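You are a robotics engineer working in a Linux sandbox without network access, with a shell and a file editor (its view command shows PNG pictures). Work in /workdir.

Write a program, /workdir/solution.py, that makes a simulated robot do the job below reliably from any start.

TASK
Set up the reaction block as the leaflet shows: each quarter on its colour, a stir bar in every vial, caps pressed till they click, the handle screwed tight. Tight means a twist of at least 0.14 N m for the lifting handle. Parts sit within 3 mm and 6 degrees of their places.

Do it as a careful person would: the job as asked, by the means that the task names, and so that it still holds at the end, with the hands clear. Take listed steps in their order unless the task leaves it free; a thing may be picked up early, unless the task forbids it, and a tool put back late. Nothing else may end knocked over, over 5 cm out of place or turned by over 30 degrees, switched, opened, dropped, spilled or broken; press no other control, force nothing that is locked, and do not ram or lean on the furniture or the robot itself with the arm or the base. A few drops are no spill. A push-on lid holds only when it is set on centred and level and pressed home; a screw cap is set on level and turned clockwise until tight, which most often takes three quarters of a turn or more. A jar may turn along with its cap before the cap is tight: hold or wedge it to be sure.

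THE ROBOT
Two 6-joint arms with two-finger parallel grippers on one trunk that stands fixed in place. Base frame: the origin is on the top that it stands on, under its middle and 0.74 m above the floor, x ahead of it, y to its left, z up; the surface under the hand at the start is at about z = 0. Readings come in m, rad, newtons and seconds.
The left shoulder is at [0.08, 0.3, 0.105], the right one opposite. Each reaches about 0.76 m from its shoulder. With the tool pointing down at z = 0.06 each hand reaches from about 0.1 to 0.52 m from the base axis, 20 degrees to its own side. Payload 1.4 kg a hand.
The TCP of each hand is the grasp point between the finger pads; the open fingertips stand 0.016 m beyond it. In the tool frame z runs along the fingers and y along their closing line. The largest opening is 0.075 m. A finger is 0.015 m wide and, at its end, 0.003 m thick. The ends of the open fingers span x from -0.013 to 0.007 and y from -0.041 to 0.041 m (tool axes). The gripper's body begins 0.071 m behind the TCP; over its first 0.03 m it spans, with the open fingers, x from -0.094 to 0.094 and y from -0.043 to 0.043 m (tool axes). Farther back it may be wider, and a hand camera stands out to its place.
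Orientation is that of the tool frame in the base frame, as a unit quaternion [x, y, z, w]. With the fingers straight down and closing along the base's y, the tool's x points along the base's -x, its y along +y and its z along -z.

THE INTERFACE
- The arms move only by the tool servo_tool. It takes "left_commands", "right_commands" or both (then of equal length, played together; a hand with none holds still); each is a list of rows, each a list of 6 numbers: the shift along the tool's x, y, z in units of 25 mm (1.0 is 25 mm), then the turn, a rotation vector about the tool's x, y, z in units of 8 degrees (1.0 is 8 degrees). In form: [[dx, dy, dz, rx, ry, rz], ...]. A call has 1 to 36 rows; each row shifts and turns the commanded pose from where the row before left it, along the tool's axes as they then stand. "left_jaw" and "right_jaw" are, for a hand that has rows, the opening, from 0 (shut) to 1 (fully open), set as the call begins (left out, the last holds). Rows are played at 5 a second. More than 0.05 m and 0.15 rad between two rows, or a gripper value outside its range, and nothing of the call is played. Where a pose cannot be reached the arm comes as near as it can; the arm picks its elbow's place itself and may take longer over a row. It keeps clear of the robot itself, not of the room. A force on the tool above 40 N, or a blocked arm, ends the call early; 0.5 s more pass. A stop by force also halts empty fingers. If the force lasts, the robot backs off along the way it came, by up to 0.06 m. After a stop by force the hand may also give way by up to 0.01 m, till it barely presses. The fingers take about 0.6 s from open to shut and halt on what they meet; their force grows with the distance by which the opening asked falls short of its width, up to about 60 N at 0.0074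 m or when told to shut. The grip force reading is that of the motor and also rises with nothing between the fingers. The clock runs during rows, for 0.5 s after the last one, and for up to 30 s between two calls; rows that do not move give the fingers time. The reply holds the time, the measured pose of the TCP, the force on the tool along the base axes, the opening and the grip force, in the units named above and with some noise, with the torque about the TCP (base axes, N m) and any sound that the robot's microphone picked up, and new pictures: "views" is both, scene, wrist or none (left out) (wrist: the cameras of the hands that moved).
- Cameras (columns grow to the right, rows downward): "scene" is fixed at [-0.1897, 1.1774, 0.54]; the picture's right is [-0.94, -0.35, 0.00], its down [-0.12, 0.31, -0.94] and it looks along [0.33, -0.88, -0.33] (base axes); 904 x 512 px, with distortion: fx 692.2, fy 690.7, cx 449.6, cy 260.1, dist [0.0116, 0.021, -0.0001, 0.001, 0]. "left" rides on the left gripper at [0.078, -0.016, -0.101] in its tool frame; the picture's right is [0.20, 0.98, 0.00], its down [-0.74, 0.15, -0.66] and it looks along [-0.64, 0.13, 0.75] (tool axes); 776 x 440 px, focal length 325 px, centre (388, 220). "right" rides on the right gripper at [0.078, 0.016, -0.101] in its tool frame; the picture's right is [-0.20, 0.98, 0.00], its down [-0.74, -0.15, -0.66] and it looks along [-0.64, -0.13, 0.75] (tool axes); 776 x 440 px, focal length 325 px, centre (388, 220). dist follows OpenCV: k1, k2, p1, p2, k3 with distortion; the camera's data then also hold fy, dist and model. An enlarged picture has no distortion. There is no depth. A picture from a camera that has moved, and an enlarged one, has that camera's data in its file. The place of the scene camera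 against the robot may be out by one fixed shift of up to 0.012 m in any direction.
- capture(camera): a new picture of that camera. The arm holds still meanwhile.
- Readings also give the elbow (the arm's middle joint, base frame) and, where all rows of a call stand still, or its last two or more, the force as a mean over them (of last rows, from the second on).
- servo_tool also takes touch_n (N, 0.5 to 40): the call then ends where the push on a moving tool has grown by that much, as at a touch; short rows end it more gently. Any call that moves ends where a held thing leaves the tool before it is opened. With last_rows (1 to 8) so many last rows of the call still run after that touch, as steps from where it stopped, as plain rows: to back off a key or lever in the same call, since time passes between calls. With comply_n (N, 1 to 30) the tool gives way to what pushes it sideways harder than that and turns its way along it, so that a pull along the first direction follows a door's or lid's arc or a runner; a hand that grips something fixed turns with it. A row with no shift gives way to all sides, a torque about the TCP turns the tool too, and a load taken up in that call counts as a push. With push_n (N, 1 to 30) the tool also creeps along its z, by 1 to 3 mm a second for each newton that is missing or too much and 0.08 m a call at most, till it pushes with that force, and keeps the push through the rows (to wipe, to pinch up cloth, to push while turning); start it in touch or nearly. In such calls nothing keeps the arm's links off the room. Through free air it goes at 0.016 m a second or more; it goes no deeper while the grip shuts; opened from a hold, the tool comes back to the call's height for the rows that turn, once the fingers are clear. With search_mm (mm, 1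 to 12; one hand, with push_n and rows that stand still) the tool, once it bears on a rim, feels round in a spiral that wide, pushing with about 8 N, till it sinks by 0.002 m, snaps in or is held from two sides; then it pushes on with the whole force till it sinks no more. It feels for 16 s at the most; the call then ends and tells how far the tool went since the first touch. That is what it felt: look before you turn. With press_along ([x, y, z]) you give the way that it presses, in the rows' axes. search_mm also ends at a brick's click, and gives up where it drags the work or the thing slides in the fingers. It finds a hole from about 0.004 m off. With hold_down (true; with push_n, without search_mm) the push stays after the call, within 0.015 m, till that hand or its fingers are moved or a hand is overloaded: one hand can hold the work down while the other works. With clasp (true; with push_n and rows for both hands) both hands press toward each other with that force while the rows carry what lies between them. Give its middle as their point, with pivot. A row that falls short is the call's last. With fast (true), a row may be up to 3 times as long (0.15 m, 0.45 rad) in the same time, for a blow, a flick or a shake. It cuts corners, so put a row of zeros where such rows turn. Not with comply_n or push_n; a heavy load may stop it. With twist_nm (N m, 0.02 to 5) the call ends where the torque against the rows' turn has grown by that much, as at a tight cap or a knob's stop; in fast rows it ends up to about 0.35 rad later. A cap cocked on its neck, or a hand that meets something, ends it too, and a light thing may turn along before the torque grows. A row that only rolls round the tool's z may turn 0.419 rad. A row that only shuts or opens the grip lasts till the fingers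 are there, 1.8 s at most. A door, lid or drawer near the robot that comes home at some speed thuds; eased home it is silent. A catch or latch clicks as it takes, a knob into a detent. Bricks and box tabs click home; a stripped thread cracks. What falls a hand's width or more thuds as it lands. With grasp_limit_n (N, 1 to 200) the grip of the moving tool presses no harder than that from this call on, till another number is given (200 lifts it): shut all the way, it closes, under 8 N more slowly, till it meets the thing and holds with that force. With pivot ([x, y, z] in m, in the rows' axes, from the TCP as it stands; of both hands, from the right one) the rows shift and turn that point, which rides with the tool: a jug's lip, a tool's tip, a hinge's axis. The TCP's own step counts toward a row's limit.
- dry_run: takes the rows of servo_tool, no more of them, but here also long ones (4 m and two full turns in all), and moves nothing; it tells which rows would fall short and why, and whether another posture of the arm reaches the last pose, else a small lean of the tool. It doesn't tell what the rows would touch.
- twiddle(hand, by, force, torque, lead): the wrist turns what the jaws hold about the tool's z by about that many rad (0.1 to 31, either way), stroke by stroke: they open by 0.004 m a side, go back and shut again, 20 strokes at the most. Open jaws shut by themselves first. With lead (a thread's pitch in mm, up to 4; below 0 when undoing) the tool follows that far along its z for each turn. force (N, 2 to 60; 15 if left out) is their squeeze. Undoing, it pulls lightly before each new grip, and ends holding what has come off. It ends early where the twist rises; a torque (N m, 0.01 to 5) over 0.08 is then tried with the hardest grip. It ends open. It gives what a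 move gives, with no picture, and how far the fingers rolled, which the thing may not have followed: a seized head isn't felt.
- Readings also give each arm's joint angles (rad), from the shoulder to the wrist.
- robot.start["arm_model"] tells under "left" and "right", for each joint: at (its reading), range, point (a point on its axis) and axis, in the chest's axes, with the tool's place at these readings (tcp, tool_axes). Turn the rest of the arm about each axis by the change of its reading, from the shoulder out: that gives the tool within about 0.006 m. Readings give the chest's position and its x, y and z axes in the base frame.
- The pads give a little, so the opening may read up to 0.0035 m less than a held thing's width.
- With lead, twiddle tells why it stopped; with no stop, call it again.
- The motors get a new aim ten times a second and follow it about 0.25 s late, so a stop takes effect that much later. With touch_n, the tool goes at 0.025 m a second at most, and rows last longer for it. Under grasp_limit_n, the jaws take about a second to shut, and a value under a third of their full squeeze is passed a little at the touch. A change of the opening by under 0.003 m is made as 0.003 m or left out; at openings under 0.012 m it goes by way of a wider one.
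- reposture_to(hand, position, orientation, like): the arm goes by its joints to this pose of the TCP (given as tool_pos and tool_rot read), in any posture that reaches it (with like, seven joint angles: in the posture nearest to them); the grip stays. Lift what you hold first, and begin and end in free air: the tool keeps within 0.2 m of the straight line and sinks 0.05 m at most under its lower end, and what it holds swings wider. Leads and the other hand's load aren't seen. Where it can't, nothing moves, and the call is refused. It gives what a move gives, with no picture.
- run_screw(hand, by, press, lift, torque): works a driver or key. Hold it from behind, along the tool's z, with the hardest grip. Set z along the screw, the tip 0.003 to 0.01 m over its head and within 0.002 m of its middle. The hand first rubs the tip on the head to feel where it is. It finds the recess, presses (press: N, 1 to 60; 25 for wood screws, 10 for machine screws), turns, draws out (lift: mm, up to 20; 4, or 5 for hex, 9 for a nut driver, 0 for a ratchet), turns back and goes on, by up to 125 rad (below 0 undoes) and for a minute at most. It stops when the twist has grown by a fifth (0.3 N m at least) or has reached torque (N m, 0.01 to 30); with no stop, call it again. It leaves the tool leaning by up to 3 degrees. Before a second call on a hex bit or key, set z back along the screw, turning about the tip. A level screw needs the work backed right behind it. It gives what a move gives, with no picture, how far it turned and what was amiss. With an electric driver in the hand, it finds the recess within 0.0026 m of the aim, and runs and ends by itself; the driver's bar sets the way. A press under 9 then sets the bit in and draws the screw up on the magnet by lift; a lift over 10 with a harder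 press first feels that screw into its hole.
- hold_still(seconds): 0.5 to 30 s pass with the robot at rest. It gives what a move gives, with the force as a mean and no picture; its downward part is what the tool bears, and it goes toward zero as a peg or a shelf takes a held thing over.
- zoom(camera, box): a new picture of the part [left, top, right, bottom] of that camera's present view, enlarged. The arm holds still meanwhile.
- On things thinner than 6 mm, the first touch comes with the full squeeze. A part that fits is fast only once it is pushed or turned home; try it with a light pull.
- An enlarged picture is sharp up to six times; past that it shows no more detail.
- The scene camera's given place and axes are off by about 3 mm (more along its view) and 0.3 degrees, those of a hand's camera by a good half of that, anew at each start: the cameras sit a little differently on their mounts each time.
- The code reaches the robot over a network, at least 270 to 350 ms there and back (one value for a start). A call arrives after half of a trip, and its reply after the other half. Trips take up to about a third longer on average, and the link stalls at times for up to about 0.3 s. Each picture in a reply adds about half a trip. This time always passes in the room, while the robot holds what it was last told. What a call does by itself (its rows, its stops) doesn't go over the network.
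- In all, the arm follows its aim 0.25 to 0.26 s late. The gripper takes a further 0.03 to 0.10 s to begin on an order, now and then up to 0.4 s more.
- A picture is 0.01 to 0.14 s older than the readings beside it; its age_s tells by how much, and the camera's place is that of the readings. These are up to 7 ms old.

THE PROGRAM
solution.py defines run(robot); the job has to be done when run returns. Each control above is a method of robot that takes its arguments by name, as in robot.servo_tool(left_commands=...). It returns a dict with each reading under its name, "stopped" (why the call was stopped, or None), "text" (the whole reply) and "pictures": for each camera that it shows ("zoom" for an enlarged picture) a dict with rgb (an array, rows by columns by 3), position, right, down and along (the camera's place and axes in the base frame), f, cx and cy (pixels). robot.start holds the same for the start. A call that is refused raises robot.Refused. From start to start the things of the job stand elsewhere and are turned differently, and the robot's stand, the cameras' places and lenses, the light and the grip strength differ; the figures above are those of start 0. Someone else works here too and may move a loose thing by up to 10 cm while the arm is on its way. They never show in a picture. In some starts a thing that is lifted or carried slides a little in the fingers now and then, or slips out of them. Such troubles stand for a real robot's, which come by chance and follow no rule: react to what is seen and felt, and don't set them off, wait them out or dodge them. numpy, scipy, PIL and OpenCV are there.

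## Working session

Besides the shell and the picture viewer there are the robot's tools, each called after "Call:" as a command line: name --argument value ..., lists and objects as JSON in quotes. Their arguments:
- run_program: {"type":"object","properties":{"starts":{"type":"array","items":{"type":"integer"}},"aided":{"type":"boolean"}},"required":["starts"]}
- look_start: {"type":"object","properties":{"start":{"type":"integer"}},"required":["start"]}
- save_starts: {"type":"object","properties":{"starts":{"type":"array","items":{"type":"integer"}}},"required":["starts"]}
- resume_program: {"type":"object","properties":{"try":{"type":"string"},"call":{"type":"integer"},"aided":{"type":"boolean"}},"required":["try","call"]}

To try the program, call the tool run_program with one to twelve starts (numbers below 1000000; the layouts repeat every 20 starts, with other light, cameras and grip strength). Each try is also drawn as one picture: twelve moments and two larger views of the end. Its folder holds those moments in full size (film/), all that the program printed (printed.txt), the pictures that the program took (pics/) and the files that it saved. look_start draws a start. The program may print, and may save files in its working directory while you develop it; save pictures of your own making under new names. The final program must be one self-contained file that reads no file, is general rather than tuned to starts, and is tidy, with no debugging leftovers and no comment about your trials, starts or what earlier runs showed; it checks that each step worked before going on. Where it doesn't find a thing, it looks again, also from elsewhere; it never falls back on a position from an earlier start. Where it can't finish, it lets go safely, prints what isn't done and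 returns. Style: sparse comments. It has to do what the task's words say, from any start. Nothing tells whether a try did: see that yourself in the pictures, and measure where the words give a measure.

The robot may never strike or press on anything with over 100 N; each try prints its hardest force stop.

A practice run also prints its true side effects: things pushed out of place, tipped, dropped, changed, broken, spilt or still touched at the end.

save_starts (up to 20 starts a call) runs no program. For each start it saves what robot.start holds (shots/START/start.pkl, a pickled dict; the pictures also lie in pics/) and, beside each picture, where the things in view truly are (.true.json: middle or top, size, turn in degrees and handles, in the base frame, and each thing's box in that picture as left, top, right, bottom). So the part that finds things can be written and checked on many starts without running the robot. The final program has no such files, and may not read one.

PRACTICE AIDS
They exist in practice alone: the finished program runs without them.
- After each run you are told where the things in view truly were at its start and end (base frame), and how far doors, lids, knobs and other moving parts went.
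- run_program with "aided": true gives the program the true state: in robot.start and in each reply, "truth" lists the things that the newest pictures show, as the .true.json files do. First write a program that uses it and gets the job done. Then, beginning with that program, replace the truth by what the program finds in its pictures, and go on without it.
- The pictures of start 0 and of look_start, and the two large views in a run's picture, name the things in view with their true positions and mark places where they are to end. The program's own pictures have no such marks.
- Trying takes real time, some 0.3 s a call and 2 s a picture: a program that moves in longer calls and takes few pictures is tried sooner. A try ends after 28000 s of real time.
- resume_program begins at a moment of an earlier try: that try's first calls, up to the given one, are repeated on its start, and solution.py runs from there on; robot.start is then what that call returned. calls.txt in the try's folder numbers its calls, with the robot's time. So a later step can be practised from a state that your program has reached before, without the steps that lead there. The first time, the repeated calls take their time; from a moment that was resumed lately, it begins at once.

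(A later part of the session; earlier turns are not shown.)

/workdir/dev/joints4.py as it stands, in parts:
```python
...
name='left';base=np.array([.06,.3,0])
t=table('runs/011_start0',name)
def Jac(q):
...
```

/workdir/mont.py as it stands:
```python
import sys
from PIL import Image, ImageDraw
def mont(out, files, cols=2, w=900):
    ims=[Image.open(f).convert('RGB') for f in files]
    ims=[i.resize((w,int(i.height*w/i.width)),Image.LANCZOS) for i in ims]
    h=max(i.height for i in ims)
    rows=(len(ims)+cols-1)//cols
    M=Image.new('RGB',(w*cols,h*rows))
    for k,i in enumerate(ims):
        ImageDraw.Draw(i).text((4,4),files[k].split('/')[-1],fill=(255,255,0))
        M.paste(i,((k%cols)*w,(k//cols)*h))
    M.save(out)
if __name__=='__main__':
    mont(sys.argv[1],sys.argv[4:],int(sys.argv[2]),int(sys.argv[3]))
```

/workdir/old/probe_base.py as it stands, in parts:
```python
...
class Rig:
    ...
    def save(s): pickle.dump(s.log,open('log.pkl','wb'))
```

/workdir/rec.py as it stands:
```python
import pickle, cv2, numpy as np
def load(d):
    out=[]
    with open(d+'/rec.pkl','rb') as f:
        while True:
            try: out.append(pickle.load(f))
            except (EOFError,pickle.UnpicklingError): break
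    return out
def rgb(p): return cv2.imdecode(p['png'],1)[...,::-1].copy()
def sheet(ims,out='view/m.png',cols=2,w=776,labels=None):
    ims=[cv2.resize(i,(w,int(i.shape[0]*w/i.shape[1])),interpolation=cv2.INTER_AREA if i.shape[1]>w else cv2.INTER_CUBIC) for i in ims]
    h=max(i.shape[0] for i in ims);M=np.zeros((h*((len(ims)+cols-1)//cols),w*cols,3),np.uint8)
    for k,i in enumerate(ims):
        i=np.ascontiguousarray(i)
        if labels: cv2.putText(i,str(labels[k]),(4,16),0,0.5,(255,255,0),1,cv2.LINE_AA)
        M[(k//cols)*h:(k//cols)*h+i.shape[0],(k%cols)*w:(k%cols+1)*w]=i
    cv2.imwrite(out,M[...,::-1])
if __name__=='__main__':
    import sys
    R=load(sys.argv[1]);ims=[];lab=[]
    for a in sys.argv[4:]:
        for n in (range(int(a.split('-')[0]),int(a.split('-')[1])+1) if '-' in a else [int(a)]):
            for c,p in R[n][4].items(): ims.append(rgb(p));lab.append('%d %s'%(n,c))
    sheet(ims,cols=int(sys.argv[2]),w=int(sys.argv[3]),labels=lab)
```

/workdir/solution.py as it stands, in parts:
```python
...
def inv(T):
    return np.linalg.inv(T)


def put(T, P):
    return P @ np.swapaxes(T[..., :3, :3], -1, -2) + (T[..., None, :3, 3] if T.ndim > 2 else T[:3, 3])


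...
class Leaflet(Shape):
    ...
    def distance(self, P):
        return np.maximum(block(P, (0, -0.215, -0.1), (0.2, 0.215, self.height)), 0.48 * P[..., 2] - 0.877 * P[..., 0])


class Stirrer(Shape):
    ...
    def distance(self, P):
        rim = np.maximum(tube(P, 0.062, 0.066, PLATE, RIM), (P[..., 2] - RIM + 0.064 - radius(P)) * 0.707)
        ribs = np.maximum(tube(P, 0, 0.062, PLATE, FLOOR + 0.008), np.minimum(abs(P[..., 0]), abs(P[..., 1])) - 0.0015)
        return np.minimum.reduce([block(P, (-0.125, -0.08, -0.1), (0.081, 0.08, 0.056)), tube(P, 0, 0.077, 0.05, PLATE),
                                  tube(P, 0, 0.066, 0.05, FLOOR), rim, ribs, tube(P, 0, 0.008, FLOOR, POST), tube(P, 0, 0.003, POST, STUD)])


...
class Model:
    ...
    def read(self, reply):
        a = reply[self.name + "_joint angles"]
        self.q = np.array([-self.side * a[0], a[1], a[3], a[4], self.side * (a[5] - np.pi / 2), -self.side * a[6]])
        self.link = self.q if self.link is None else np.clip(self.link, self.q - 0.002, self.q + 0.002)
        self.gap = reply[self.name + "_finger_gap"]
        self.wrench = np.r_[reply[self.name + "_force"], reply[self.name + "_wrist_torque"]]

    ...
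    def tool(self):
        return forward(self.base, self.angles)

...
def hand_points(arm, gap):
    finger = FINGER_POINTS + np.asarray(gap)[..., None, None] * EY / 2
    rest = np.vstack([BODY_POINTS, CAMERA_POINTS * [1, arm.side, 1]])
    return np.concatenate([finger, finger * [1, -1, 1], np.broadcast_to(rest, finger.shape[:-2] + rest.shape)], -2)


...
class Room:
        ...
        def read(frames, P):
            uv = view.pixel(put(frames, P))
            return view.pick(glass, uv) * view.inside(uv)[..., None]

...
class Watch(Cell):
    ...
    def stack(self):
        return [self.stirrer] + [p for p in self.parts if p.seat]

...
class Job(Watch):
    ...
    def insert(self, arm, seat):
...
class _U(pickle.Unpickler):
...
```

View /workdir/view/m.png

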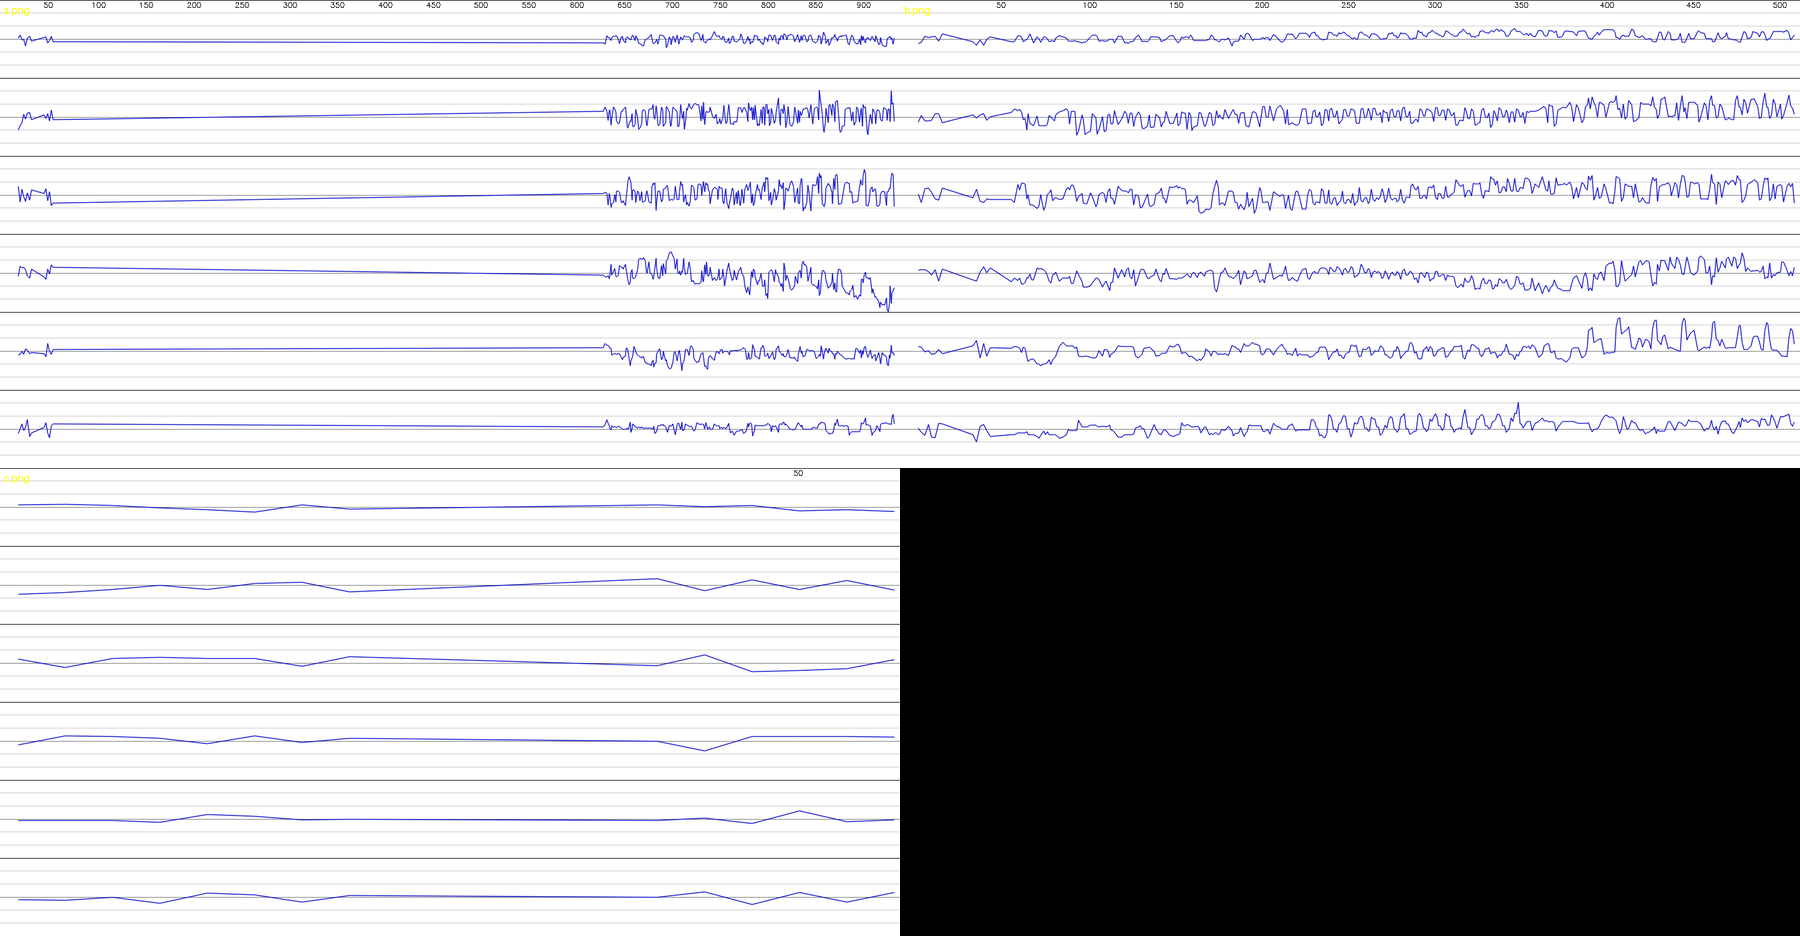

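```bash
cd /workdir && python3 - <<'E'
import json,glob
f=sorted(glob.glob('shots/0/pics/*scene*.true.json'))[0]
t=json.load(open(f));t=t if isinstance(t,list) else t.get('things',t)
for x in t: print(json.dumps(x)[:230])
E
grep -n "PLAN Quarter blue" -A14 runs/011_start2/log.txt | cut -c1-170 | head -24; grep "stroke" runs/011_start7/log.txt | tail -8 | cut -c1-170; python3 - <<'E'
import rec
R=rec.load('runs/011_start2')
for n in range(163,174):
    r=R[n][3];print(n,R[n][1],{k:(len(v) if isinstance(v,list) else v) for k,v in R[n][2].items()},r.get('stopped'),r.get('clock'),[(r.get(s+'_finger_gap'),r.get(s+'_grasp_force'),r.get(s+'_force'),r.get(s+'_tool_pos')) for s in ('left','right') if s+'_commands' in R[n][2]])
print(R[171][3]['text'][-600:])
E
```

```text
{"name": "round stirrer", "centre": [0.219, 0.023, 0.059], "size": [0.16, 0.205, 0.118], "yaw": -89.0, "tilt": 0, "foot_top_z": [0.0, 0.118], "box": [405, 258, 528, 325]}
{"name": "insulating ring", "centre": [0.378, 0.38, 0.019], "size": [0.15, 0.15, 0.028], "yaw": 174.0, "tilt": 4, "foot_top_z": [-0.002, 0.04], "box": [241, 342, 343, 406]}
{"name": "red quarter block", "centre": [0.366, 0.207, 0.023], "size": [0.059, 0.059, 0.034], "yaw": -11.0, "tilt": 0, "foot_top_z": [0.006, 0.04], "box": [343, 308, 374, 345]}
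{"name": "glass vial", "centre": [0.391, -0.124, 0.037], "size": [0.027, 0.026, 0.062], "yaw": -117.0, "tilt": 0, "foot_top_z": [0.006, 0.068], "box": [409, 244, 423, 274]}
{"name": "yellow quarter block", "centre": [0.186, 0.416, 0.023], "size": [0.059, 0.059, 0.034], "yaw": -96.0, "tilt": 0, "foot_top_z": [0.006, 0.04], "box": [367, 388, 425, 429]}
{"name": "glass vial", "centre": [0.199, -0.431, 0.031], "size": [0.027, 0.026, 0.062], "yaw": -9.0, "tilt": 0, "foot_top_z": [0.0, 0.062], "box": [530, 219, 542, 246]}
{"name": "green quarter block", "centre": [0.19, 0.19, 0.023], "size": [0.059, 0.059, 0.034], "yaw": -90.0, "tilt": 0, "foot_top_z": [0.006, 0.04], "box": [428, 325, 470, 357]}
{"name": "glass vial", "centre": [0.291, -0.43, 0.031], "size": [0.027, 0.026, 0.062], "yaw": 143.0, "tilt": 0, "foot_top_z": [0.0, 0.062], "box": [495, 216, 507, 242]}
{"name": "blue quarter block", "centre": [0.243, 0.304, 0.023], "size": [0.059, 0.059, 0.034], "yaw": -95.0, "tilt": 0, "foot_top_z": [0.006, 0.04], "box": [368, 348, 419, 384]}
{"name": "glass vial", "centre": [0.232, -0.351, 0.037], "size": [0.027, 0.026, 0.062], "yaw": -89.0, "tilt": 0, "foot_top_z": [0.006, 0.068], "box": [509, 224, 521, 252]}
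{"name": "temperature probe", "centre": [0.264, 0.159, 0.056], "size": [0.013, 0.013, 0.1], "yaw": -90.0, "tilt": 2, "foot_top_z": [0.006, 0.106], "box": [414, 280, 422, 319]}
{"name": "vial cap", "centre": [0.224, -0.166, 0.012], "size": [0.034, 0.034, 0.012], "yaw": 123.0, "tilt": 0, "foot_top_z": [0.006, 0.018], "box": [495, 268, 502, 277]}
{"name": "vial cap", "centre": [0.135, -0.245, 0.011], "size": [0.034, 0.034, 0.012], "yaw": -152.0, "tilt": 17, "foot_top_z": [-0.002, 0.023], "box": [536, 262, 551, 274]}
{"name": "lifting handle", "centre": [0.265, 0.23, 0.043], "size": [0.028, 0.028, 0.074], "yaw": -90.0, "tilt": 0, "foot_top_z": [0.006, 0.08], "box": [391, 307, 409, 348]}
{"name": "block board", "centre": [0.27, 0.28, 0.018], "size": [0.3, 0.26, 0.036], "yaw": -90.0, "tilt": 0, "foot_top_z": [0.0, 0.036], "box": [270, 316, 478, 429]}
{"name": "vial board", "centre": [0.27, -0.24, 0.007], "size": [0.3, 0.26, 0.014], "yaw": -90.0, "tilt": 0, "foot_top_z": [0.0, 0.014], "box": [408, 242, 554, 288]}
79:[154 291 cpu26] PLAN Quarter blue 1.1711 left [256.227 396.933  24.31 ] tilt 7.5  [296.706 107.054  71.842]
80-[156 296 cpu26] inspect Quarter 0.8654 71 [-0.503 -0.114  1.324  0.286  3.59   3.871]
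81-[158 299 cpu26] inspect Quarter 0.8303 154 [-0.302  0.076 -0.308  0.038  1.387 -1.718]
82-[163 306 cpu26] at grasp [-0.666 -0.01  -0.386] [-0.666 -0.01  -0.386] [-0.5   0.8   1.7  -0.07  0.   -0.05]
83-[164 308 cpu26] gap 0.0117 0.0134
84-[167 315 cpu27] register 0.8022 267 part 0.6981 66 [  -3.574   -0.578    5.097   79.34  -140.027  -14.163] cam [-0.631  0.421 -0.682  1.279  1.153  0.844]
85-[171 321 cpu27] lost 0.0
86-[172 321 cpu27] seek []
87-[174 324 cpu27] seek []
88-[176 327 cpu27] seek []
89-[176 327 cpu27] TROUBLE a part slipped out
90-[400 775 cpu42] Traceback (most recent call last):
91-  File "solution.py", line 1937, in run
92-    c.work();log('DONE')
93-    ~~~~~~^^
[328 666 cpu31] stroke 11 [-0.284  0.759  2.982] 0.5295 [-4.2   0.9   0.6  -0.08 -0.06  0.08] 0.0272 None 
[329 670 cpu31] stroke 11 [-0.522  0.749  2.707] 0.413 [-3.7   0.4  -0.1   0.03  0.08  0.1 ] 0.0272 None 
[337 687 cpu31] stroke 12 [ 0.487 -0.246 -0.922] 0.5214 [ 3.2  -2.7   2.9   0.12 -0.02  0.12] 0.0272 None 
[338 690 cpu31] stroke 12 [-0.062  0.059 -0.982] 0.5451 [-3.3   1.3   0.   -0.09  0.02  0.1 ] 0.0272 None 
[339 693 cpu31] stroke 12 [-0.113  0.626 -1.64 ] 0.2027 [-5.5   0.8  -0.6  -0.02 -0.13  0.11] 0.0272 None 
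[347 709 cpu31] stroke 13 [ 1.62  -1.309 -1.288] 0.4517 [ 2.7  -1.9   2.5  -0.06  0.1   0.1 ] 0.027 None 
[348 712 cpu31] stroke 13 [ 0.848 -1.048 -1.836] 0.5049 [-2.6  -0.6  -0.3   0.05 -0.13  0.12] 0.027 None 
[349 718 cpu31] stroke 13 [-0.404  0.883 -2.565] 1.5788 [-1.9  -0.9   0.2   0.03 -0.08  0.26] 0.0272 None 
163 servo_tool {'left_commands': 5} None 306.3 [(0.0242, 0.1, [-0.5, 0.8, 1.7], [0.2897, 0.3849, 0.0506])]
164 servo_tool {'left_commands': 1, 'grasp_limit_n': 45, 'left_jaw': 0.0} None 307.7 [(0.0117, 42.6, [-0.8, -0.7, 2.3], [0.2898, 0.3848, 0.0501])]
165 servo_tool {'left_commands': 5} None 309.6 [(0.0117, 42.3, [0.8, -0.8, -4.6], [0.2886, 0.3839, 0.0846])]
166 servo_tool {'left_commands': 20} None 314.7 [(0.0096, 43.0, [-1.2, 1.8, -4.0], [0.2732, 0.0865, 0.2103])]
167 zoom {'camera': 'left', 'box': 4} None None []
168 servo_tool {'left_commands': 6} stopped in row 5 (left hand): the held thing left the tool; the commanded pose is now the measured one 317.6 [(0.0, 43.5, [0.9, 0.0, 1.2], [0.2882, 0.0726, 0.1636])]
169 servo_tool {'left_commands': 2} None 318.9 [(0.0, 43.6, [-4.7, 6.7, -4.8], [0.2876, 0.072, 0.1588])]
170 servo_tool {'left_commands': 1} None 320.1 [(0.0, 43.5, [-5.4, 7.1, -5.8], [0.289, 0.0713, 0.159])]
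171 servo_tool {'left_commands': 1} None 321.2 [(0.0, 43.9, [0.4, 0.4, 1.7], [0.2879, 0.0724, 0.1559])]
172 capture {'camera': 'left'} None None []
173 servo_tool {'left_commands': 8} None 324.2 [(0.0, 44.1, [2.9, -2.1, 4.8], [0.2295, 0.1389, 0.2647])]
grasp_force: 43.9
left_joint angles: [0.831, 0.298, 0.0, 1.349, 1.415, 1.649, -0.044]
left_elbow: [0.1259, 0.2279, 0.3569]
right_tool_pos: [0.2053, -0.4336, 0.2091]
right_tool_rot: [0.373, 0.916, -0.062, 0.137]
right_force: [0.6, 0.1, -0.3]
right_wrist_torque: [0.01, -0.03, 0.0]
right_finger_gap: 0.0749
right_grasp_force: 0.1
right_joint angles: [-0.731, -0.328, 0.0, 1.745, 1.422, 1.595, 0.038]
right_elbow: [0.0121, -0.257, 0.3547]
left joints allow a turn about the tool's z of: [2.094, -2.094]
chest position: [-0.0, -0.0, 0.1049]
chest axes: [[1.0, 0.0, 0.0], [0.0, 1.0, 0.0], [0.0, 0.0, 1.0]]
```

```bash
cd /workdir && for s in 0 2 7; do awk '/PLAN/{p=($0~/Quarter|Ring/); if(p){printf "\n%s %s %s %s tilt %s\n",$1,$5,$6,$8,$0~/relay/?"relay":""; match($0,/tilt [0-9.]+/); print substr($0,RSTART,RLENGTH)}} p&&/gap/{print "  gap",$5} p&&/register/{match($0,/part [^\]]*\]/); print "  "$1" "substr($0,RSTART,RLENGTH)} p&&/verify|sink/{print "  "substr($0,1,90)}' runs/011_start$s/log.txt; done | sed 's/  */ /g' | cut -c1-100 | grep -v '^$' | awk '{printf "%s%s",($0~/Quarter|Ring/)?"\n":" | ",$0}' | sed -E 's/([0-9]\.[0-9])[0-9]+/\1/g; s/cpu[0-9]+//g' | cut -c1-700
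```

```text
[53 Ring white left tilt  | tilt 15.0 |  gap 0.0 |  [68 part 0.9 81 [ 1.0 -1.0 -0.5 6.3 3.0 7.0] |  [73 part 0.9 79 [ 0.0 0.0 -0.1 -0.6 -0.4 1.1] |  [77 part 0.9 80 [ 0.0 -0.0 -0.0 0.2 -0.0 0.2 ] |  [81 part 0.9 80 [ 0.0 0.0 -0.0 0.1 -0.0 -0.0] |  [85 part 0.9 80 [ 0.0 0.0 -0.0 0.4 0.2 0.0] |  [89 187 ] sink 0.0 0 [0.1 0.9 0.7] [ 0.9 -2.1 0.3 0.2 -0.0 -0.0] |  [90 188 ] sink 0.0 0 [-0.2 1.0 -0.4] [ 0.8 1.4 0.1 0.1 0.0 -0.0] |  [94 part 0.9 57 [-0.3 0.0 0.2 -5.4 0.6 0.0] |  [94 192 ] verify [-0.6 1.0 0.2] [ 0.1 49.9] 0.9
[94 Quarter red left tilt  | tilt 15.0 |  gap 0.0 |  [107 part 0.8 68 [ 0.8 0.4 0.5 -8.8 0.2 -34.6] |  [112 part 0.8 71 [-0.1 0.0 0.1 0.2 -0.9 -0.3] |  [116 part 0.9 63 [ 0.0 -0.1 -0.0 7.7 1.7 2.4] |  [120 229 ] sink 0.0 0 [-1.2 -0.8 0.0] [ 4.6 -4.5 1.7 0.1 0.1 0.0] |  [121 230 ] sink -0.0 0 [-0.8 -1.3 2.5] [ 1.8 -4.1 2.2 0.1 0.0 0.0] |  [125 part 0.9 83 [ 0.2 0.3 -0.1 -0.8 7.7 3.2 ] |  [125 234 ] verify [ 0.3 -1.0 -0.1] [0.1 0.0] 0.9
[125 Quarter green left tilt  | tilt 0.0 |  gap 0.0 |  [138 part 0.4 69 [ 1.7 -1.8 -0.4 3.0 26.3 62.3] |  [143 part 0.4 68 [ 0.2 -0.0 0.0 -2.7 9.2 7.1] |  [146 part 0.4 68 [-0.0 -0.1 0.0 7.8 -4.1 2.4] |  [148 part 0.5 67 [-0.2 0.0 0.2 -1.7 -2.8 0.5] |  [149 273 ] sink 0.0 0 [0.0 0.3 0.5] [ 1.5 -0.4 1.9 -0.0 0.1 -0.0] |  [150 274 ] sink -0.0 0 [-0.6 0.2 1.6] [ 0.9 -1.1 2.4 0.1 0.0 0. ] |  [154 part 0.7 66 [-0.5 0.0 -1.2 4.9 16.4 10.5 ] |  [154 279 ] verify [ 1.3 0.2 -1.2] [1.0 0.6] 0.7
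[154 Quarter blue left tilt  | tilt 15.0 |  gap 0.0 |  [165 part 0.6 63 [ 1.5 0.2 0.4 -7.0 14.6 -25.6] |  [170 part 0.7 63 [-0.1 0.0 0.2 1.3 -1.2 0.2] |  [174 part 0.7 58 [-0.0 -0.0 -0.1 0.0 -4.6 0.7] |  [178 part 0.6 63 [ 0.0 -0.0 0.1 2.5 2.6 -0.7] |  [182 part 0.7 63 [ 0.0 0.0 0.0 -0.9 1.2 -1.2] |  [186 part 0.7 54 [ 0.0 -0.0 0.0 0.4 0.0 0.7] |  [190 331 ] sink 0.0 0 [ 0.9 -0.7 3.7] [ 1.7 -2.7 -0.7 0.0 0.0 -0.0] |  [191 333 ] sink 0.0 0.0 [ 0.5 -0.3 0.4] [-0.4 1.6 -1.1 0.0 0.1 0. |  [192 334 ] sink 0.0 0 [-0.3 -0.6 1.2] [ 0. 2.1 -1.7 -0.0 0.0 -0.0] |  [196 part 0.8 72 [ 0.9 0.9 0.0 0.1 -5.9 3.6] |  [196 339 ] verify [-0.5 0.0 0.0] [0.1 0.1] 0.8
[196 Quarter yellow left tilt relay | tilt 0.0 |  gap 0.0
[211 Quarter yellow left tilt  | tilt 15.0 |  gap 0.0 |  [224 part 0.9 68 [ 0.1 -1.4 -1.0 9.8 -0.2 8.8] |  [228 part 0.8 56 [ 0.2 -0.0 -0.2 1.3 3.7 -4.9] |  [231 part 0.8 58 [ 0.1 0.0 -0.1 -1.5 2.2 -0.7] |  [235 408 ] sink 0.0 0 [-0.4 -0.2 0.1] [ 3.7 -1.2 -0.5 0.0 0.0 0. ] |  [236 409 ] sink 0.0 0 [-0.0 0.1 -0.3] [ 0.8 -1. 1.9 0.1 0.0 0.0] |  [240 part 0.9 65 [-0.4 -0.6 -0.2 -6.4 8.5 -2.4] |  [240 414 ] verify [-0.6 0.0 -0.2] [ 0.6 -0.1] 0.9
[53 Ring white left tilt  | tilt 15.0 |  gap 0.0 |  [68 part 0.8 82 [ 3.1 -0.3 -2.0 8.1 26.6 20.7] |  [73 part 0.9 78 [-0.1 0.0 0.0 -1.4 0.1 -0.5] |  [76 part 0.9 78 [-0.0 0.0 0.0 -0.8 -0.0 -0.1] |  [77 187 ] sink 0.0 0 [-0.7 1.6 -0.9] [-3.4 0.8 -1.6 0.1 -0.1 0.0] |  [78 188 ] sink 0.0 0 [-1.6 -0.2 -0.3 ] [1.4 0.2 1.9 0.1 0.0 0.0] |  [82 part 0.9 66 [ 0.2 0.5 0.4 -3.3 -7.7 0.0] |  [82 193 ] verify [-1.0 0.1 0.4] [ 0.2 70.1] 0.9
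[82 Quarter red left tilt  | tilt 7.5 |  gap 0.0 |  [98 part 0.9 77 [ 1.6 -1.4 0.1 10.9 14.8 44.0] |  [102 part 0.8 73 [-0.0 -0.0 0.0 0.9 1.0 0.5] |  [106 227 ] sink 0.0 0 [-1.0 -1.0 1.4 ] [ 4.9 -1. 0.7 0. 0.0 -0.0] |  [107 229 ] sink -0.0 0 [-0.5 0.1 1.9] [-0.3 -1. -0.4 0.0 0.0 0.0] |  [111 part 0.9 80 [-0.1 0.2 0.1 7.7 5.9 2.9 ] |  [111 233 ] verify [-0.0 -0.3 0.1] [0.3 0.3] 0.9
[111 Quarter green left tilt  | tilt 0.0 |  gap 0.0 |  [125 part 0.5 64 [ 1.2 0.3 -3.8 13.1 67.2 60.8] |  [130 part 0.5 64 [ 0.0 -0.6 -0.5 19.3 -5.5 13.5] |  [134 part 0.5 59 [ 0.0 -0.4 -0.2 12.1 -1.3 4.9] |  [138 part 0.5 59 [ 0.0 -0.0 -0.1 -1.3 -2.0 1.3] |  [142 part 0.5 59 [-0.1 0.1 0.0 -2.7 -3.4 -0.6] |  [146 part 0.5 60 [ 0.1 -0.0 -0.1 3.3 3.9 0.2] |  [149 285 ] sink 0.0 0 [ 0.3 -0.6 0.6] [ 3.3 -1.4 0.4 -0.0 0.0 0. ] |  [150 287 ] sink -0.0 0 [1.0 0.4 2.2] [ 2.9 -2.5 1.4 0.0 0.0 0.0] |  [154 part 0.7 61 [-0.3 0.0 0.1 -8.0 6.5 2.1] |  [154 291 ] verify [-0.3 -0.3 0.1 ] [0.7 0.0] 0.7
[154 Quarter blue left tilt  | tilt 7.5 |  gap 0.0 |  [167 part 0.6 66 [ -3.5 -0.5 5.0 79.3 -140.0 -14.1]
[53 Ring white left tilt  | tilt 15.0 |  gap 0.0 |  [69 part 0.9 78 [ 1.3 -0.0 2.9 -5.8 -66.0 18.0] |  [73 part 0.9 79 [ 0.0 0.0 0.0 -1.6 -0.2 0.3] |  [77 181 ] sink 0.0 0 [-0.7 1.4 0.4] [ 2.2 -0.7 0.5 0.1 0.0 -0.0] |  [78 182 ] sink 0.0 0 [-0.8 -0.0 1.2] [ 0.7 1.2 -0.5 0.1 0.0 -0.0] |  [82 part 0.9 65 [ 0.4 0.8 0.5 -1.6 -5.6 -0.0] |  [82 187 ] verify [-1.0 0.4 0.5] [ 0.0 79.8] 0.9
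[82 Quarter red left tilt  | tilt 22.5 |  gap 0.0 |  [95 part 0.8 72 [-0.6 0.2 -0.5 16.0 -6.1 5.5] |  [100 part 0.8 73 [ 0.0 -0.1 0.0 7.2 4.6 -0.6 ] |  [103 part 0.8 65 [-0.0 -0.0 0.0 1.4 -1.9 1.4] |  [107 part 0.8 63 [ 0.0 -0.0 -0.1 2.0 1.6 2.0] |  [111 230 ] sink 0.0 0 [1.1 0.0 1.3] [ 1. 0.9 -0.1 0.0 0.1 0.0] |  [112 232 ] sink -0.0 0 [-0.1 -0.3 2.7] [ 1.7 -0.3 2.9 0.1 0.0 0. ] |  [116 part 0.8 85 [ 0.1 0.1 -0.1 3.1 7.6 8.4] |  [116 236 ] verify [ 0.1 0.0 -0.1] [0.3 0.3] 0.8
[116 Quarter green left tilt  | tilt 15.0 |  gap 0.0 |  [128 part 0.6 56 [ -0.5 -0.7 0.3 -5.0 4.6 -14.8] |  [133 part 0.6 56 [ 0.0 -0.0 0.0 1.6 -1.8 7.2] |  [137 part 0.7 56 [-0.0 -0.0 0.1 3.7 -0.0 -0.3 ] |  [140 part 0.6 57 [ 0.1 -0.0 -0.0 -0.3 0.9 3.4 ] |  [141 279 ] sink 0.0 0 [-1. 0.9 -0.4] [ 0.6 -0.9 0.5 0.0 0.0 -0.0] |  [142 280 ] sink -0.0 0 [-0.2 -0.0 2.0] [ 6.5 -1.5 2.7 0.0 0.1 0.0] |  [146 part 0.8 68 [ 0.4 -0.4 -0.2 3.9 3.4 4.4] |  [146 285 ] verify [ 0.2 0.1 -0.2] [0.5 0.4 ] 0.8
[146 Quarter yellow left tilt  | tilt 15.0 |  gap 0.0 |  [162 part 0.9 66 [-0.3 -0.5 -0.7 1.4 0.8 -0.7] |  [166 part 0.8 53 [ 0.1 -0.1 0.0 3.4 3.4 -5.4 ] |  [169 part 0.8 56 [-0.1 0.0 0.0 -1.2 -1.7 1.9] |  [173 330 ] sink 0.0 0 [-1.9 0.9 3.4] [ 4. -1.4 2.9 -0.0 0.1 -0.0] |  [174 331 ] sink 0.0 0 [-1.0 0.9 5.6] [ 2.5 -0.1 4.4 -0.0 0.2 -0.0] |  [175 334 ] sink 0.0 0.0 [-1.4 -0.4 5.3 ] [ 5.1 -1.2 4.9 0.0 0.2 -0. |  [176 337 ] sink 0.0 0.0 [ 1.0 -2.0 0.4 ] [-3.9 3.2 -4.3 0.0 -0.0 -0. |  [180 part 0.9 66 [-0.4 1.2 -0.3 -4.1 7.5 -1.9] |  [180 341 ] verify [ 0.3 -0.8 -0.3] [ 0.7 -0.1] 0.9
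[180 Quarter blue left tilt  | tilt 15.0 |  gap 0.0 |  [189 part 0.7 66 [ -2.2 0.0 2.1 92.3 -36.3 170.9] |  [194 part 0.7 65 [-0. -0.1 -0.0 3.6 -1.6 -2.0 ] |  [198 part 0.7 65 [ 0.2 -0.0 -0.1 -1.6 3.1 2.3] |  [199 371 ] sink 0.0 0 [0.5 0.5 2.0] [ 3.9 -3.2 3.5 0.0 0.0 0. ] |  [200 372 ] sink 0.0 0 [0.1 0.4 4.9] [ 2.7 -2.8 4.2 0.1 0.1 0.0] |  [201 375 ] sink 0.0 0.0 [-0.3 0.1 4.5] [-2.3 3.8 -0.7 0.0 -0.0 -0. |  [202 378 ] sink 0.0 0.0 [ 0.1 -1.1 4.5] [-3.6 4.8 -0.6 0.0 -0.0 -0. |  [206 part 0.7 87 [ -0.3 2.9 3.7 107.9 -11.8 10.3] |  [206 382 ] verify [-1.3 -1.3 3.7] [5.9 0.1] 0.7
```

```bash
cd /workdir && python3 mont.py view/m.png 2 776 runs/011_start2/shot/0158_inspect.jpg runs/011_start2/shot/0167_register.jpg runs/011_start7/shot/0189_register.jpg runs/011_start7/shot/0166_register.jpg; python3 rec.py runs/011_start2 2 776 172 174 && cp view/m.png view/b.png;  python3 mont.py view/a.png 2 776 runs/011_start2/shot/0158_inspect.jpg runs/011_start2/shot/0167_register.jpg runs/011_start7/shot/0189_register.jpg runs/011_start7/shot/0166_register.jpg; python3 -c "
from PIL import Image
a,b=Image.open('view/a.png'),Image.open('view/b.png');m=Image.new('RGB',(a.width,a.height+b.height));m.paste(a);m.paste(b,(0,a.height));m.save('view/m.png')"
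```

```text
(no output)
```

View /workdir/view/m.png

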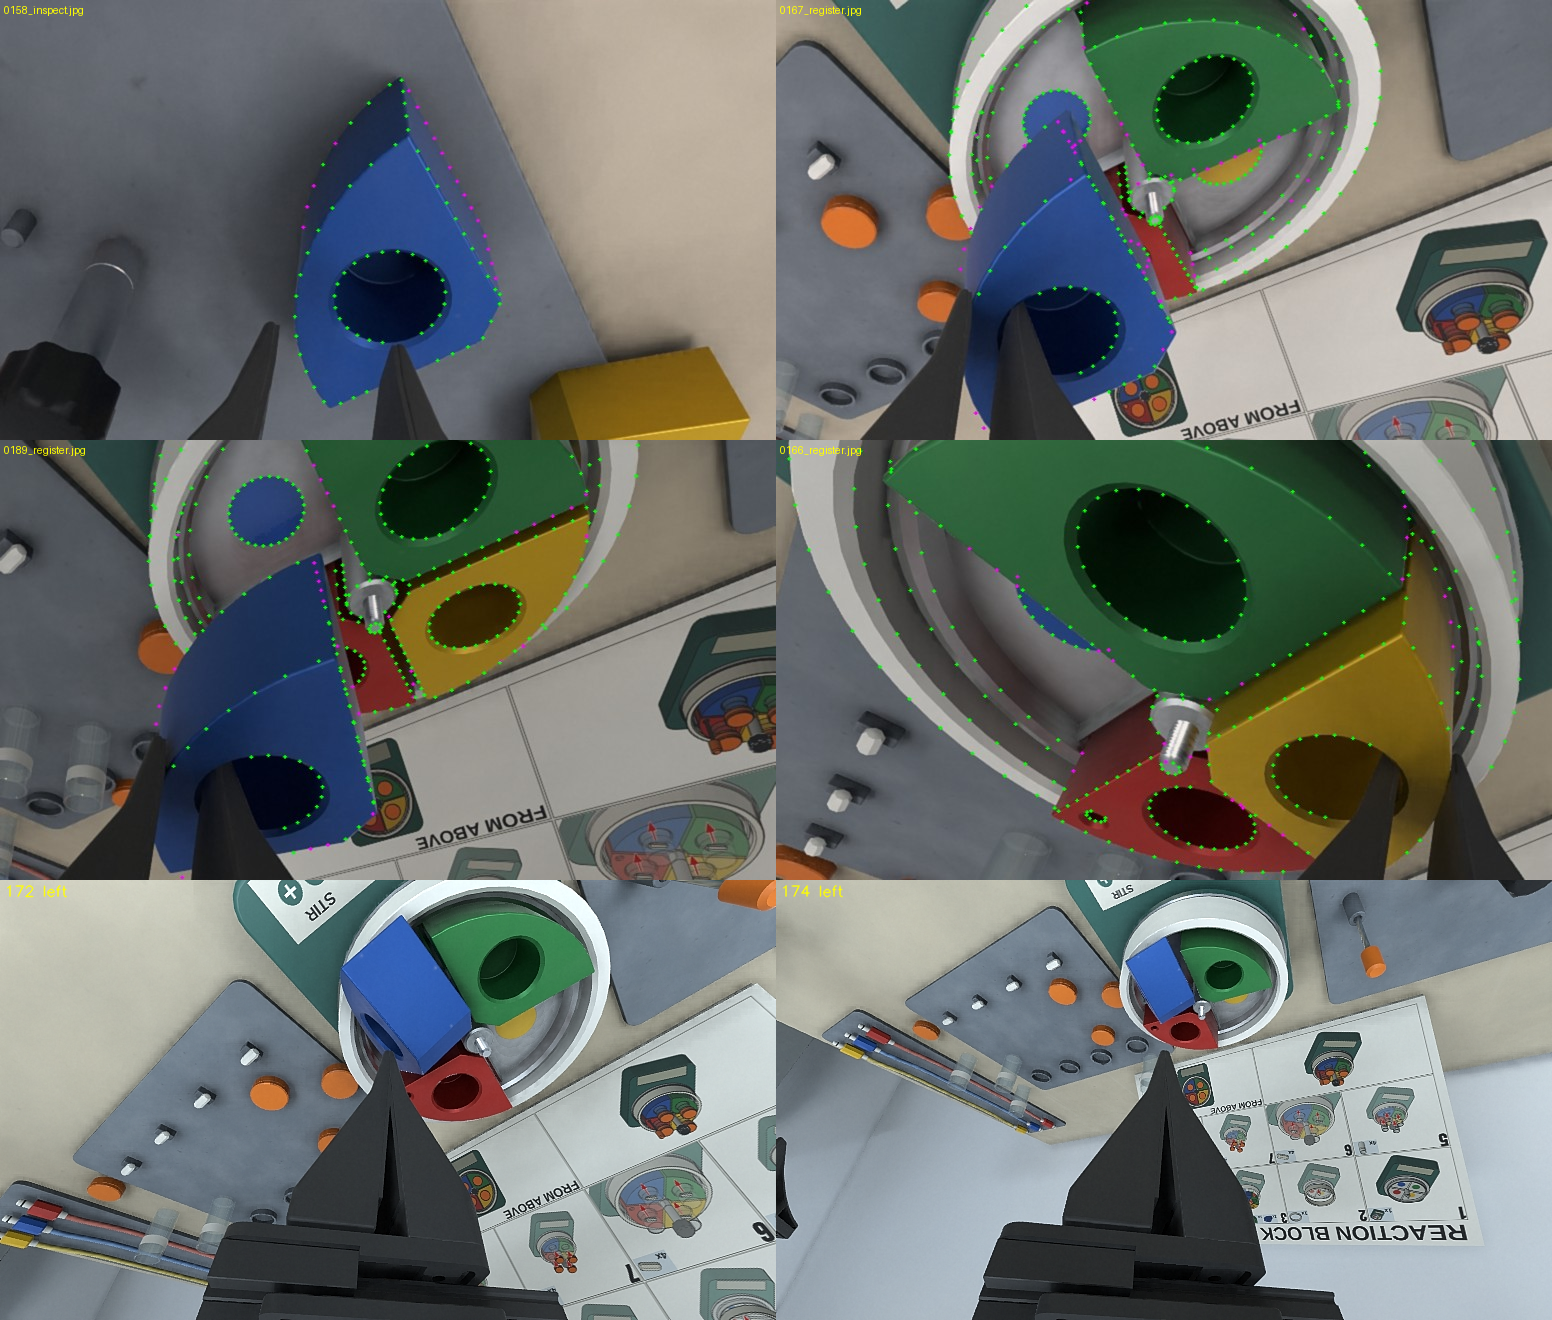

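```bash
cd /workdir && grep -n "PLAN Vial" -A32 runs/011_start7/log.txt | grep -v "line up" | cut -c1-150 | head -30; cat > dev/state.py <<'E'
import sys; sys.path.insert(0,'/workdir'); sys.path.insert(0,'/workdir/dev')
import pickle, solution
from solution import *
def state(f): return solution._U(open(f,'rb')).load()
def light(d):
    import os, rec
    f=d+'/light.pkl'
    if not os.path.exists(f): pickle.dump([r[:4] for r in rec.load(d)],open(f,'wb'))
    return pickle.load(open(f,'rb'))
E
cat > dev/near.py <<'E'
from state import *
np.set_printoptions(precision=1,suppress=True,linewidth=200)
for d,s,k,calls in (('runs/011_start7','0358',0,(388,389,390,391,392,408)),('runs/011_start0','0391',0,(407,411,423,428,431,433)),('runs/011_start0','0627',1,(655,656,658)),('runs/011_start0','0742',1,(781,783))):
    J=state(d+'/state/%s.pkl'%s);R=light(d);arm=J.arms[k]
    for n in calls:
        if 'left_force' not in R[n][3]: continue
        arm.read(R[n][3]);H=hand_points(arm,arm.gap);P=put(arm.tool,H)
        out=[]
        for p in J.stack():
            D=p.shape.distance(put(inv(p.T),P));out.append((round(D.min()*1e3,1),type(p.shape).__name__,H[D.argmin()]*1e3))
        print(d[-6:],n,arm.tool[:3,3]*1e3,sorted(out,key=lambda o:o[0])[:2])
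E
cd dev && cd .. && PYTHONPATH=dev python3 dev/near.py
```

```text
164:[358 732 cpu37] PLAN Vial label 1.6247 left [448.158 -48.218  33.456] tilt 30.0  [373.132 129.452  75.867]
165-[360 746 cpu37] inspect Vial 0.8601 116 [ -2.603   0.344   6.354 -21.048  47.991   0.096]
166-[362 748 cpu37] inspect Vial 0.8982 243 [-0.783 -0.433 -0.199 -0.326 18.741  0.089]
167-[368 756 cpu37] at grasp [-0.398  1.225  1.983] [ 0.114 -0.118  1.104] [-6.9   8.5  -2.8  -0.04 -0.07 -0.01]
168-[369 758 cpu37] gap 0.0258 0.026
169-[373 772 cpu39] register 0.7445 389 part 0.7656 81 [ 0.607  0.016  0.631 -9.421 -2.694 -4.652] cam [ 0.278  0.807 -0.696  0.963  6.351  2.147]
170-[378 778 cpu39] register 0.6291 197 part 0.5216 78 [ 1.041 -0.292 -1.981  8.352 -3.465  2.331] cam [-0.2   -0.743  1.267 -1.251 -1.292 -1.328]
172-[382 782 cpu39] register 0.6445 201 part 0.5347 80 [ 0.329 -0.164 -0.482  2.959  1.758  1.59 ] cam [ 0.636  0.051  0.73   0.516  2.593 -0.403]
174-[385 785 cpu39] register 0.6548 200 part 0.5645 79 [-0.215  0.094  0.302 -2.577 -1.021 -1.731] cam [-0.34  -0.279 -0.409  4.018 -1.738 -1.79 ]
176-[389 791 cpu39] sink 0.02 0 [ 0.462 -0.331 -1.091] [ 3.8   1.4   3.4   0.    0.06 -0.06]
177-[390 792 cpu39] sink -0.002 0 [ 1.387 -4.693 11.08 ] [3.7  1.7  8.   0.17 0.11 0.  ]
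178-[391 795 cpu39] sink -0.002 0.002 [ 0.885 -4.621 10.709] [ 6.1   2.    4.4  -0.04  0.11 -0.09]
179-[392 798 cpu39] sink -0.002 0.004 [ 0.863 -4.968 10.618] [ 0.1   3.5   6.2   0.08 -0.01 -0.01]
180-[393 800 cpu39] TROUBLE a part did not go in
181-[398 805 cpu40] register 0.6481 191 part 0.5336 84 [ -0.317  -0.438  -3.906  15.211 -52.112  -2.528] cam [-0.443 -0.572  0.249  0.572 -1.921  0.35
183-[401 808 cpu40] register 0.66 191 part 0.5241 83 [-0.586  0.126  0.879 -2.851  1.626 -5.689] cam [ 0.262  0.016  0.011  0.952 -3.817 -0.201]
185-[405 814 cpu40] sink 0.02 0 [2.24  0.932 0.292] [ 1.3  -1.2   1.4   0.09  0.06  0.03]
186-[406 816 cpu40] sink -0.002 0 [ 1.76  -5.005 13.156] [3.   0.9  8.9  0.2  0.15 0.02]
187-[407 818 cpu40] sink -0.002 0.002 [ 1.59  -4.985 12.6  ] [ 3.    1.5   4.2  -0.03  0.02 -0.02]
188-[408 822 cpu40] sink -0.002 0.004 [ 1.764 -5.252 12.923] [3.8  1.2  4.6  0.02 0.04 0.  ]
189-[409 824 cpu40] TROUBLE a part did not go in
190-[414 829 cpu40] register 0.6246 182 part 0.4433 80 [ -1.485  -0.482  -3.994   0.314 -62.427   2.295] cam [-0.188 -0.099  0.459  1.564 -4.329 -0.43
192-[418 834 cpu40] register 0.6419 197 part 0.4729 81 [-1.736  0.506  2.916 -4.869 12.933 -0.45 ] cam [ 0.573 -0.323  0.081  2.938 -2.71   2.174]
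194-[422 838 cpu41] register 0.613 183 part 0.4515 94 [-0.214  0.044  0.279  4.793  8.038  8.47 ] cam [ 0.412  0.872 -0.266  1.355 -3.769 -0.249]
196-[426 844 cpu41] sink 0.02 0 [ 0.665  0.254 -0.727] [ 1.4   1.3   3.   -0.02 -0.01 -0.03]Traceback (most recent call last):
  File "/workdir/dev/near.py", line 1, in <module>
    from state import *
  File "/workdir/dev/state.py", line 2, in <module>
    import pickle, solution
  File "/workdir/solution.py", line 4, in <module>
    import cv2
ModuleNotFoundError: No module named 'cv2'
```

```bash
cd /workdir && echo $PYTHONPATH; python3 dev/near.py
```

```text
start7 388 [373.3 135.1 154.7] [(np.float64(8.5), 'Handle', array([ 7. , 18.4,  6. ])), (np.float64(23.8), 'Stirrer', array([-2. , 16.4, 16. ]))]
start7 389 [373.3 134.9 143.7] [(np.float64(11.7), 'Handle', array([ 7. , 20.1, -3. ])), (np.float64(17.3), 'Stirrer', array([ 7. , 16.4, 16. ]))]
start7 390 [373.7 131.9 133.7] [(np.float64(11.7), 'Handle', array([ 7. , 16.4, 16. ])), (np.float64(13.5), 'Quarter', array([-5. , 16.4, 16. ]))]
start7 391 [373.  132.  133.3] [(np.float64(11.2), 'Handle', array([ 7. , 16.4, 16. ])), (np.float64(13.0), 'Quarter', array([-5. , 16.4, 16. ]))]
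start7 392 [373.2 131.8 133.2] [(np.float64(11.2), 'Handle', array([ 7. , 16.4, 16. ])), (np.float64(13.0), 'Quarter', array([-5. , 16.4, 16. ]))]
start7 408 [373.9 132.7 133.4] [(np.float64(11.8), 'Handle', array([ 7. , 16.4, 16. ])), (np.float64(13.5), 'Quarter', array([-5. , 16.4, 16. ]))]
start0 407 [224.1  51.4 175.2] [(np.float64(14.0), 'Handle', array([-21.1,  12.8,  -3. ])), (np.float64(38.6), 'Stirrer', array([  7. , -12.8,  16. ]))]
start0 411 [226.6  47.  173.5] [(np.float64(7.0), 'Handle', array([-21.1,  12.8,  -3. ])), (np.float64(36.1), 'Stirrer', array([ 7. , 16.2, 16. ]))]
start0 423 [228.4  47.  172.3] [(np.float64(6.3), 'Handle', array([-21.1,  12.8,  -3. ])), (np.float64(34.7), 'Stirrer', array([ 7. , 16.2, 16. ]))]
start0 428 [229.   48.9 163.3] [(np.float64(8.1), 'Handle', array([-25.3,  12.8,  -8. ])), (np.float64(28.0), 'Stirrer', array([ 4. , 16.2, 16. ]))]
start0 431 [226.   48.3 150.6] [(np.float64(7.8), 'Handle', array([-30.5,  12.8, -14. ])), (np.float64(20.6), 'Stirrer', array([-5. , 16.2, 16. ]))]
start0 433 [225.5  48.3 150.7] [(np.float64(8.2), 'Handle', array([-36.5,  12.8, -21. ])), (np.float64(20.9), 'Stirrer', array([-5. , 16.2, 16. ]))]
start0 655 [277.6  -4.  162.8] [(np.float64(10.4), 'Handle', array([  7. , -17.2,  13. ])), (np.float64(28.0), 'Stirrer', array([ -2. , -16.6,  16. ]))]
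start0 656 [277.9  -3.7 144.4] [(np.float64(15.9), 'Handle', array([  7. , -13.1,   2. ])), (np.float64(18.4), 'Stirrer', array([  7. , -16.6,  16. ]))]
start0 658 [277.1  -3.6 144.2] [(np.float64(15.7), 'Handle', array([  7. , -16.6,  16. ])), (np.float64(17.8), 'Stirrer', array([  7. , -16.6,  16. ]))]
start0 781 [225.5 -11.2 141.1] [(np.float64(6.5), 'Handle', array([-36.5,  13.3, -21. ])), (np.float64(14.5), 'Vial', array([-25.3, -21.5,  -8. ]))]
start0 783 [225.1 -12.1 138.3] [(np.float64(4.2), 'Handle', array([-43.4,  13.3, -29. ])), (np.float64(14.5), 'Quarter', array([  7. , -16.8,  16. ]))]
```

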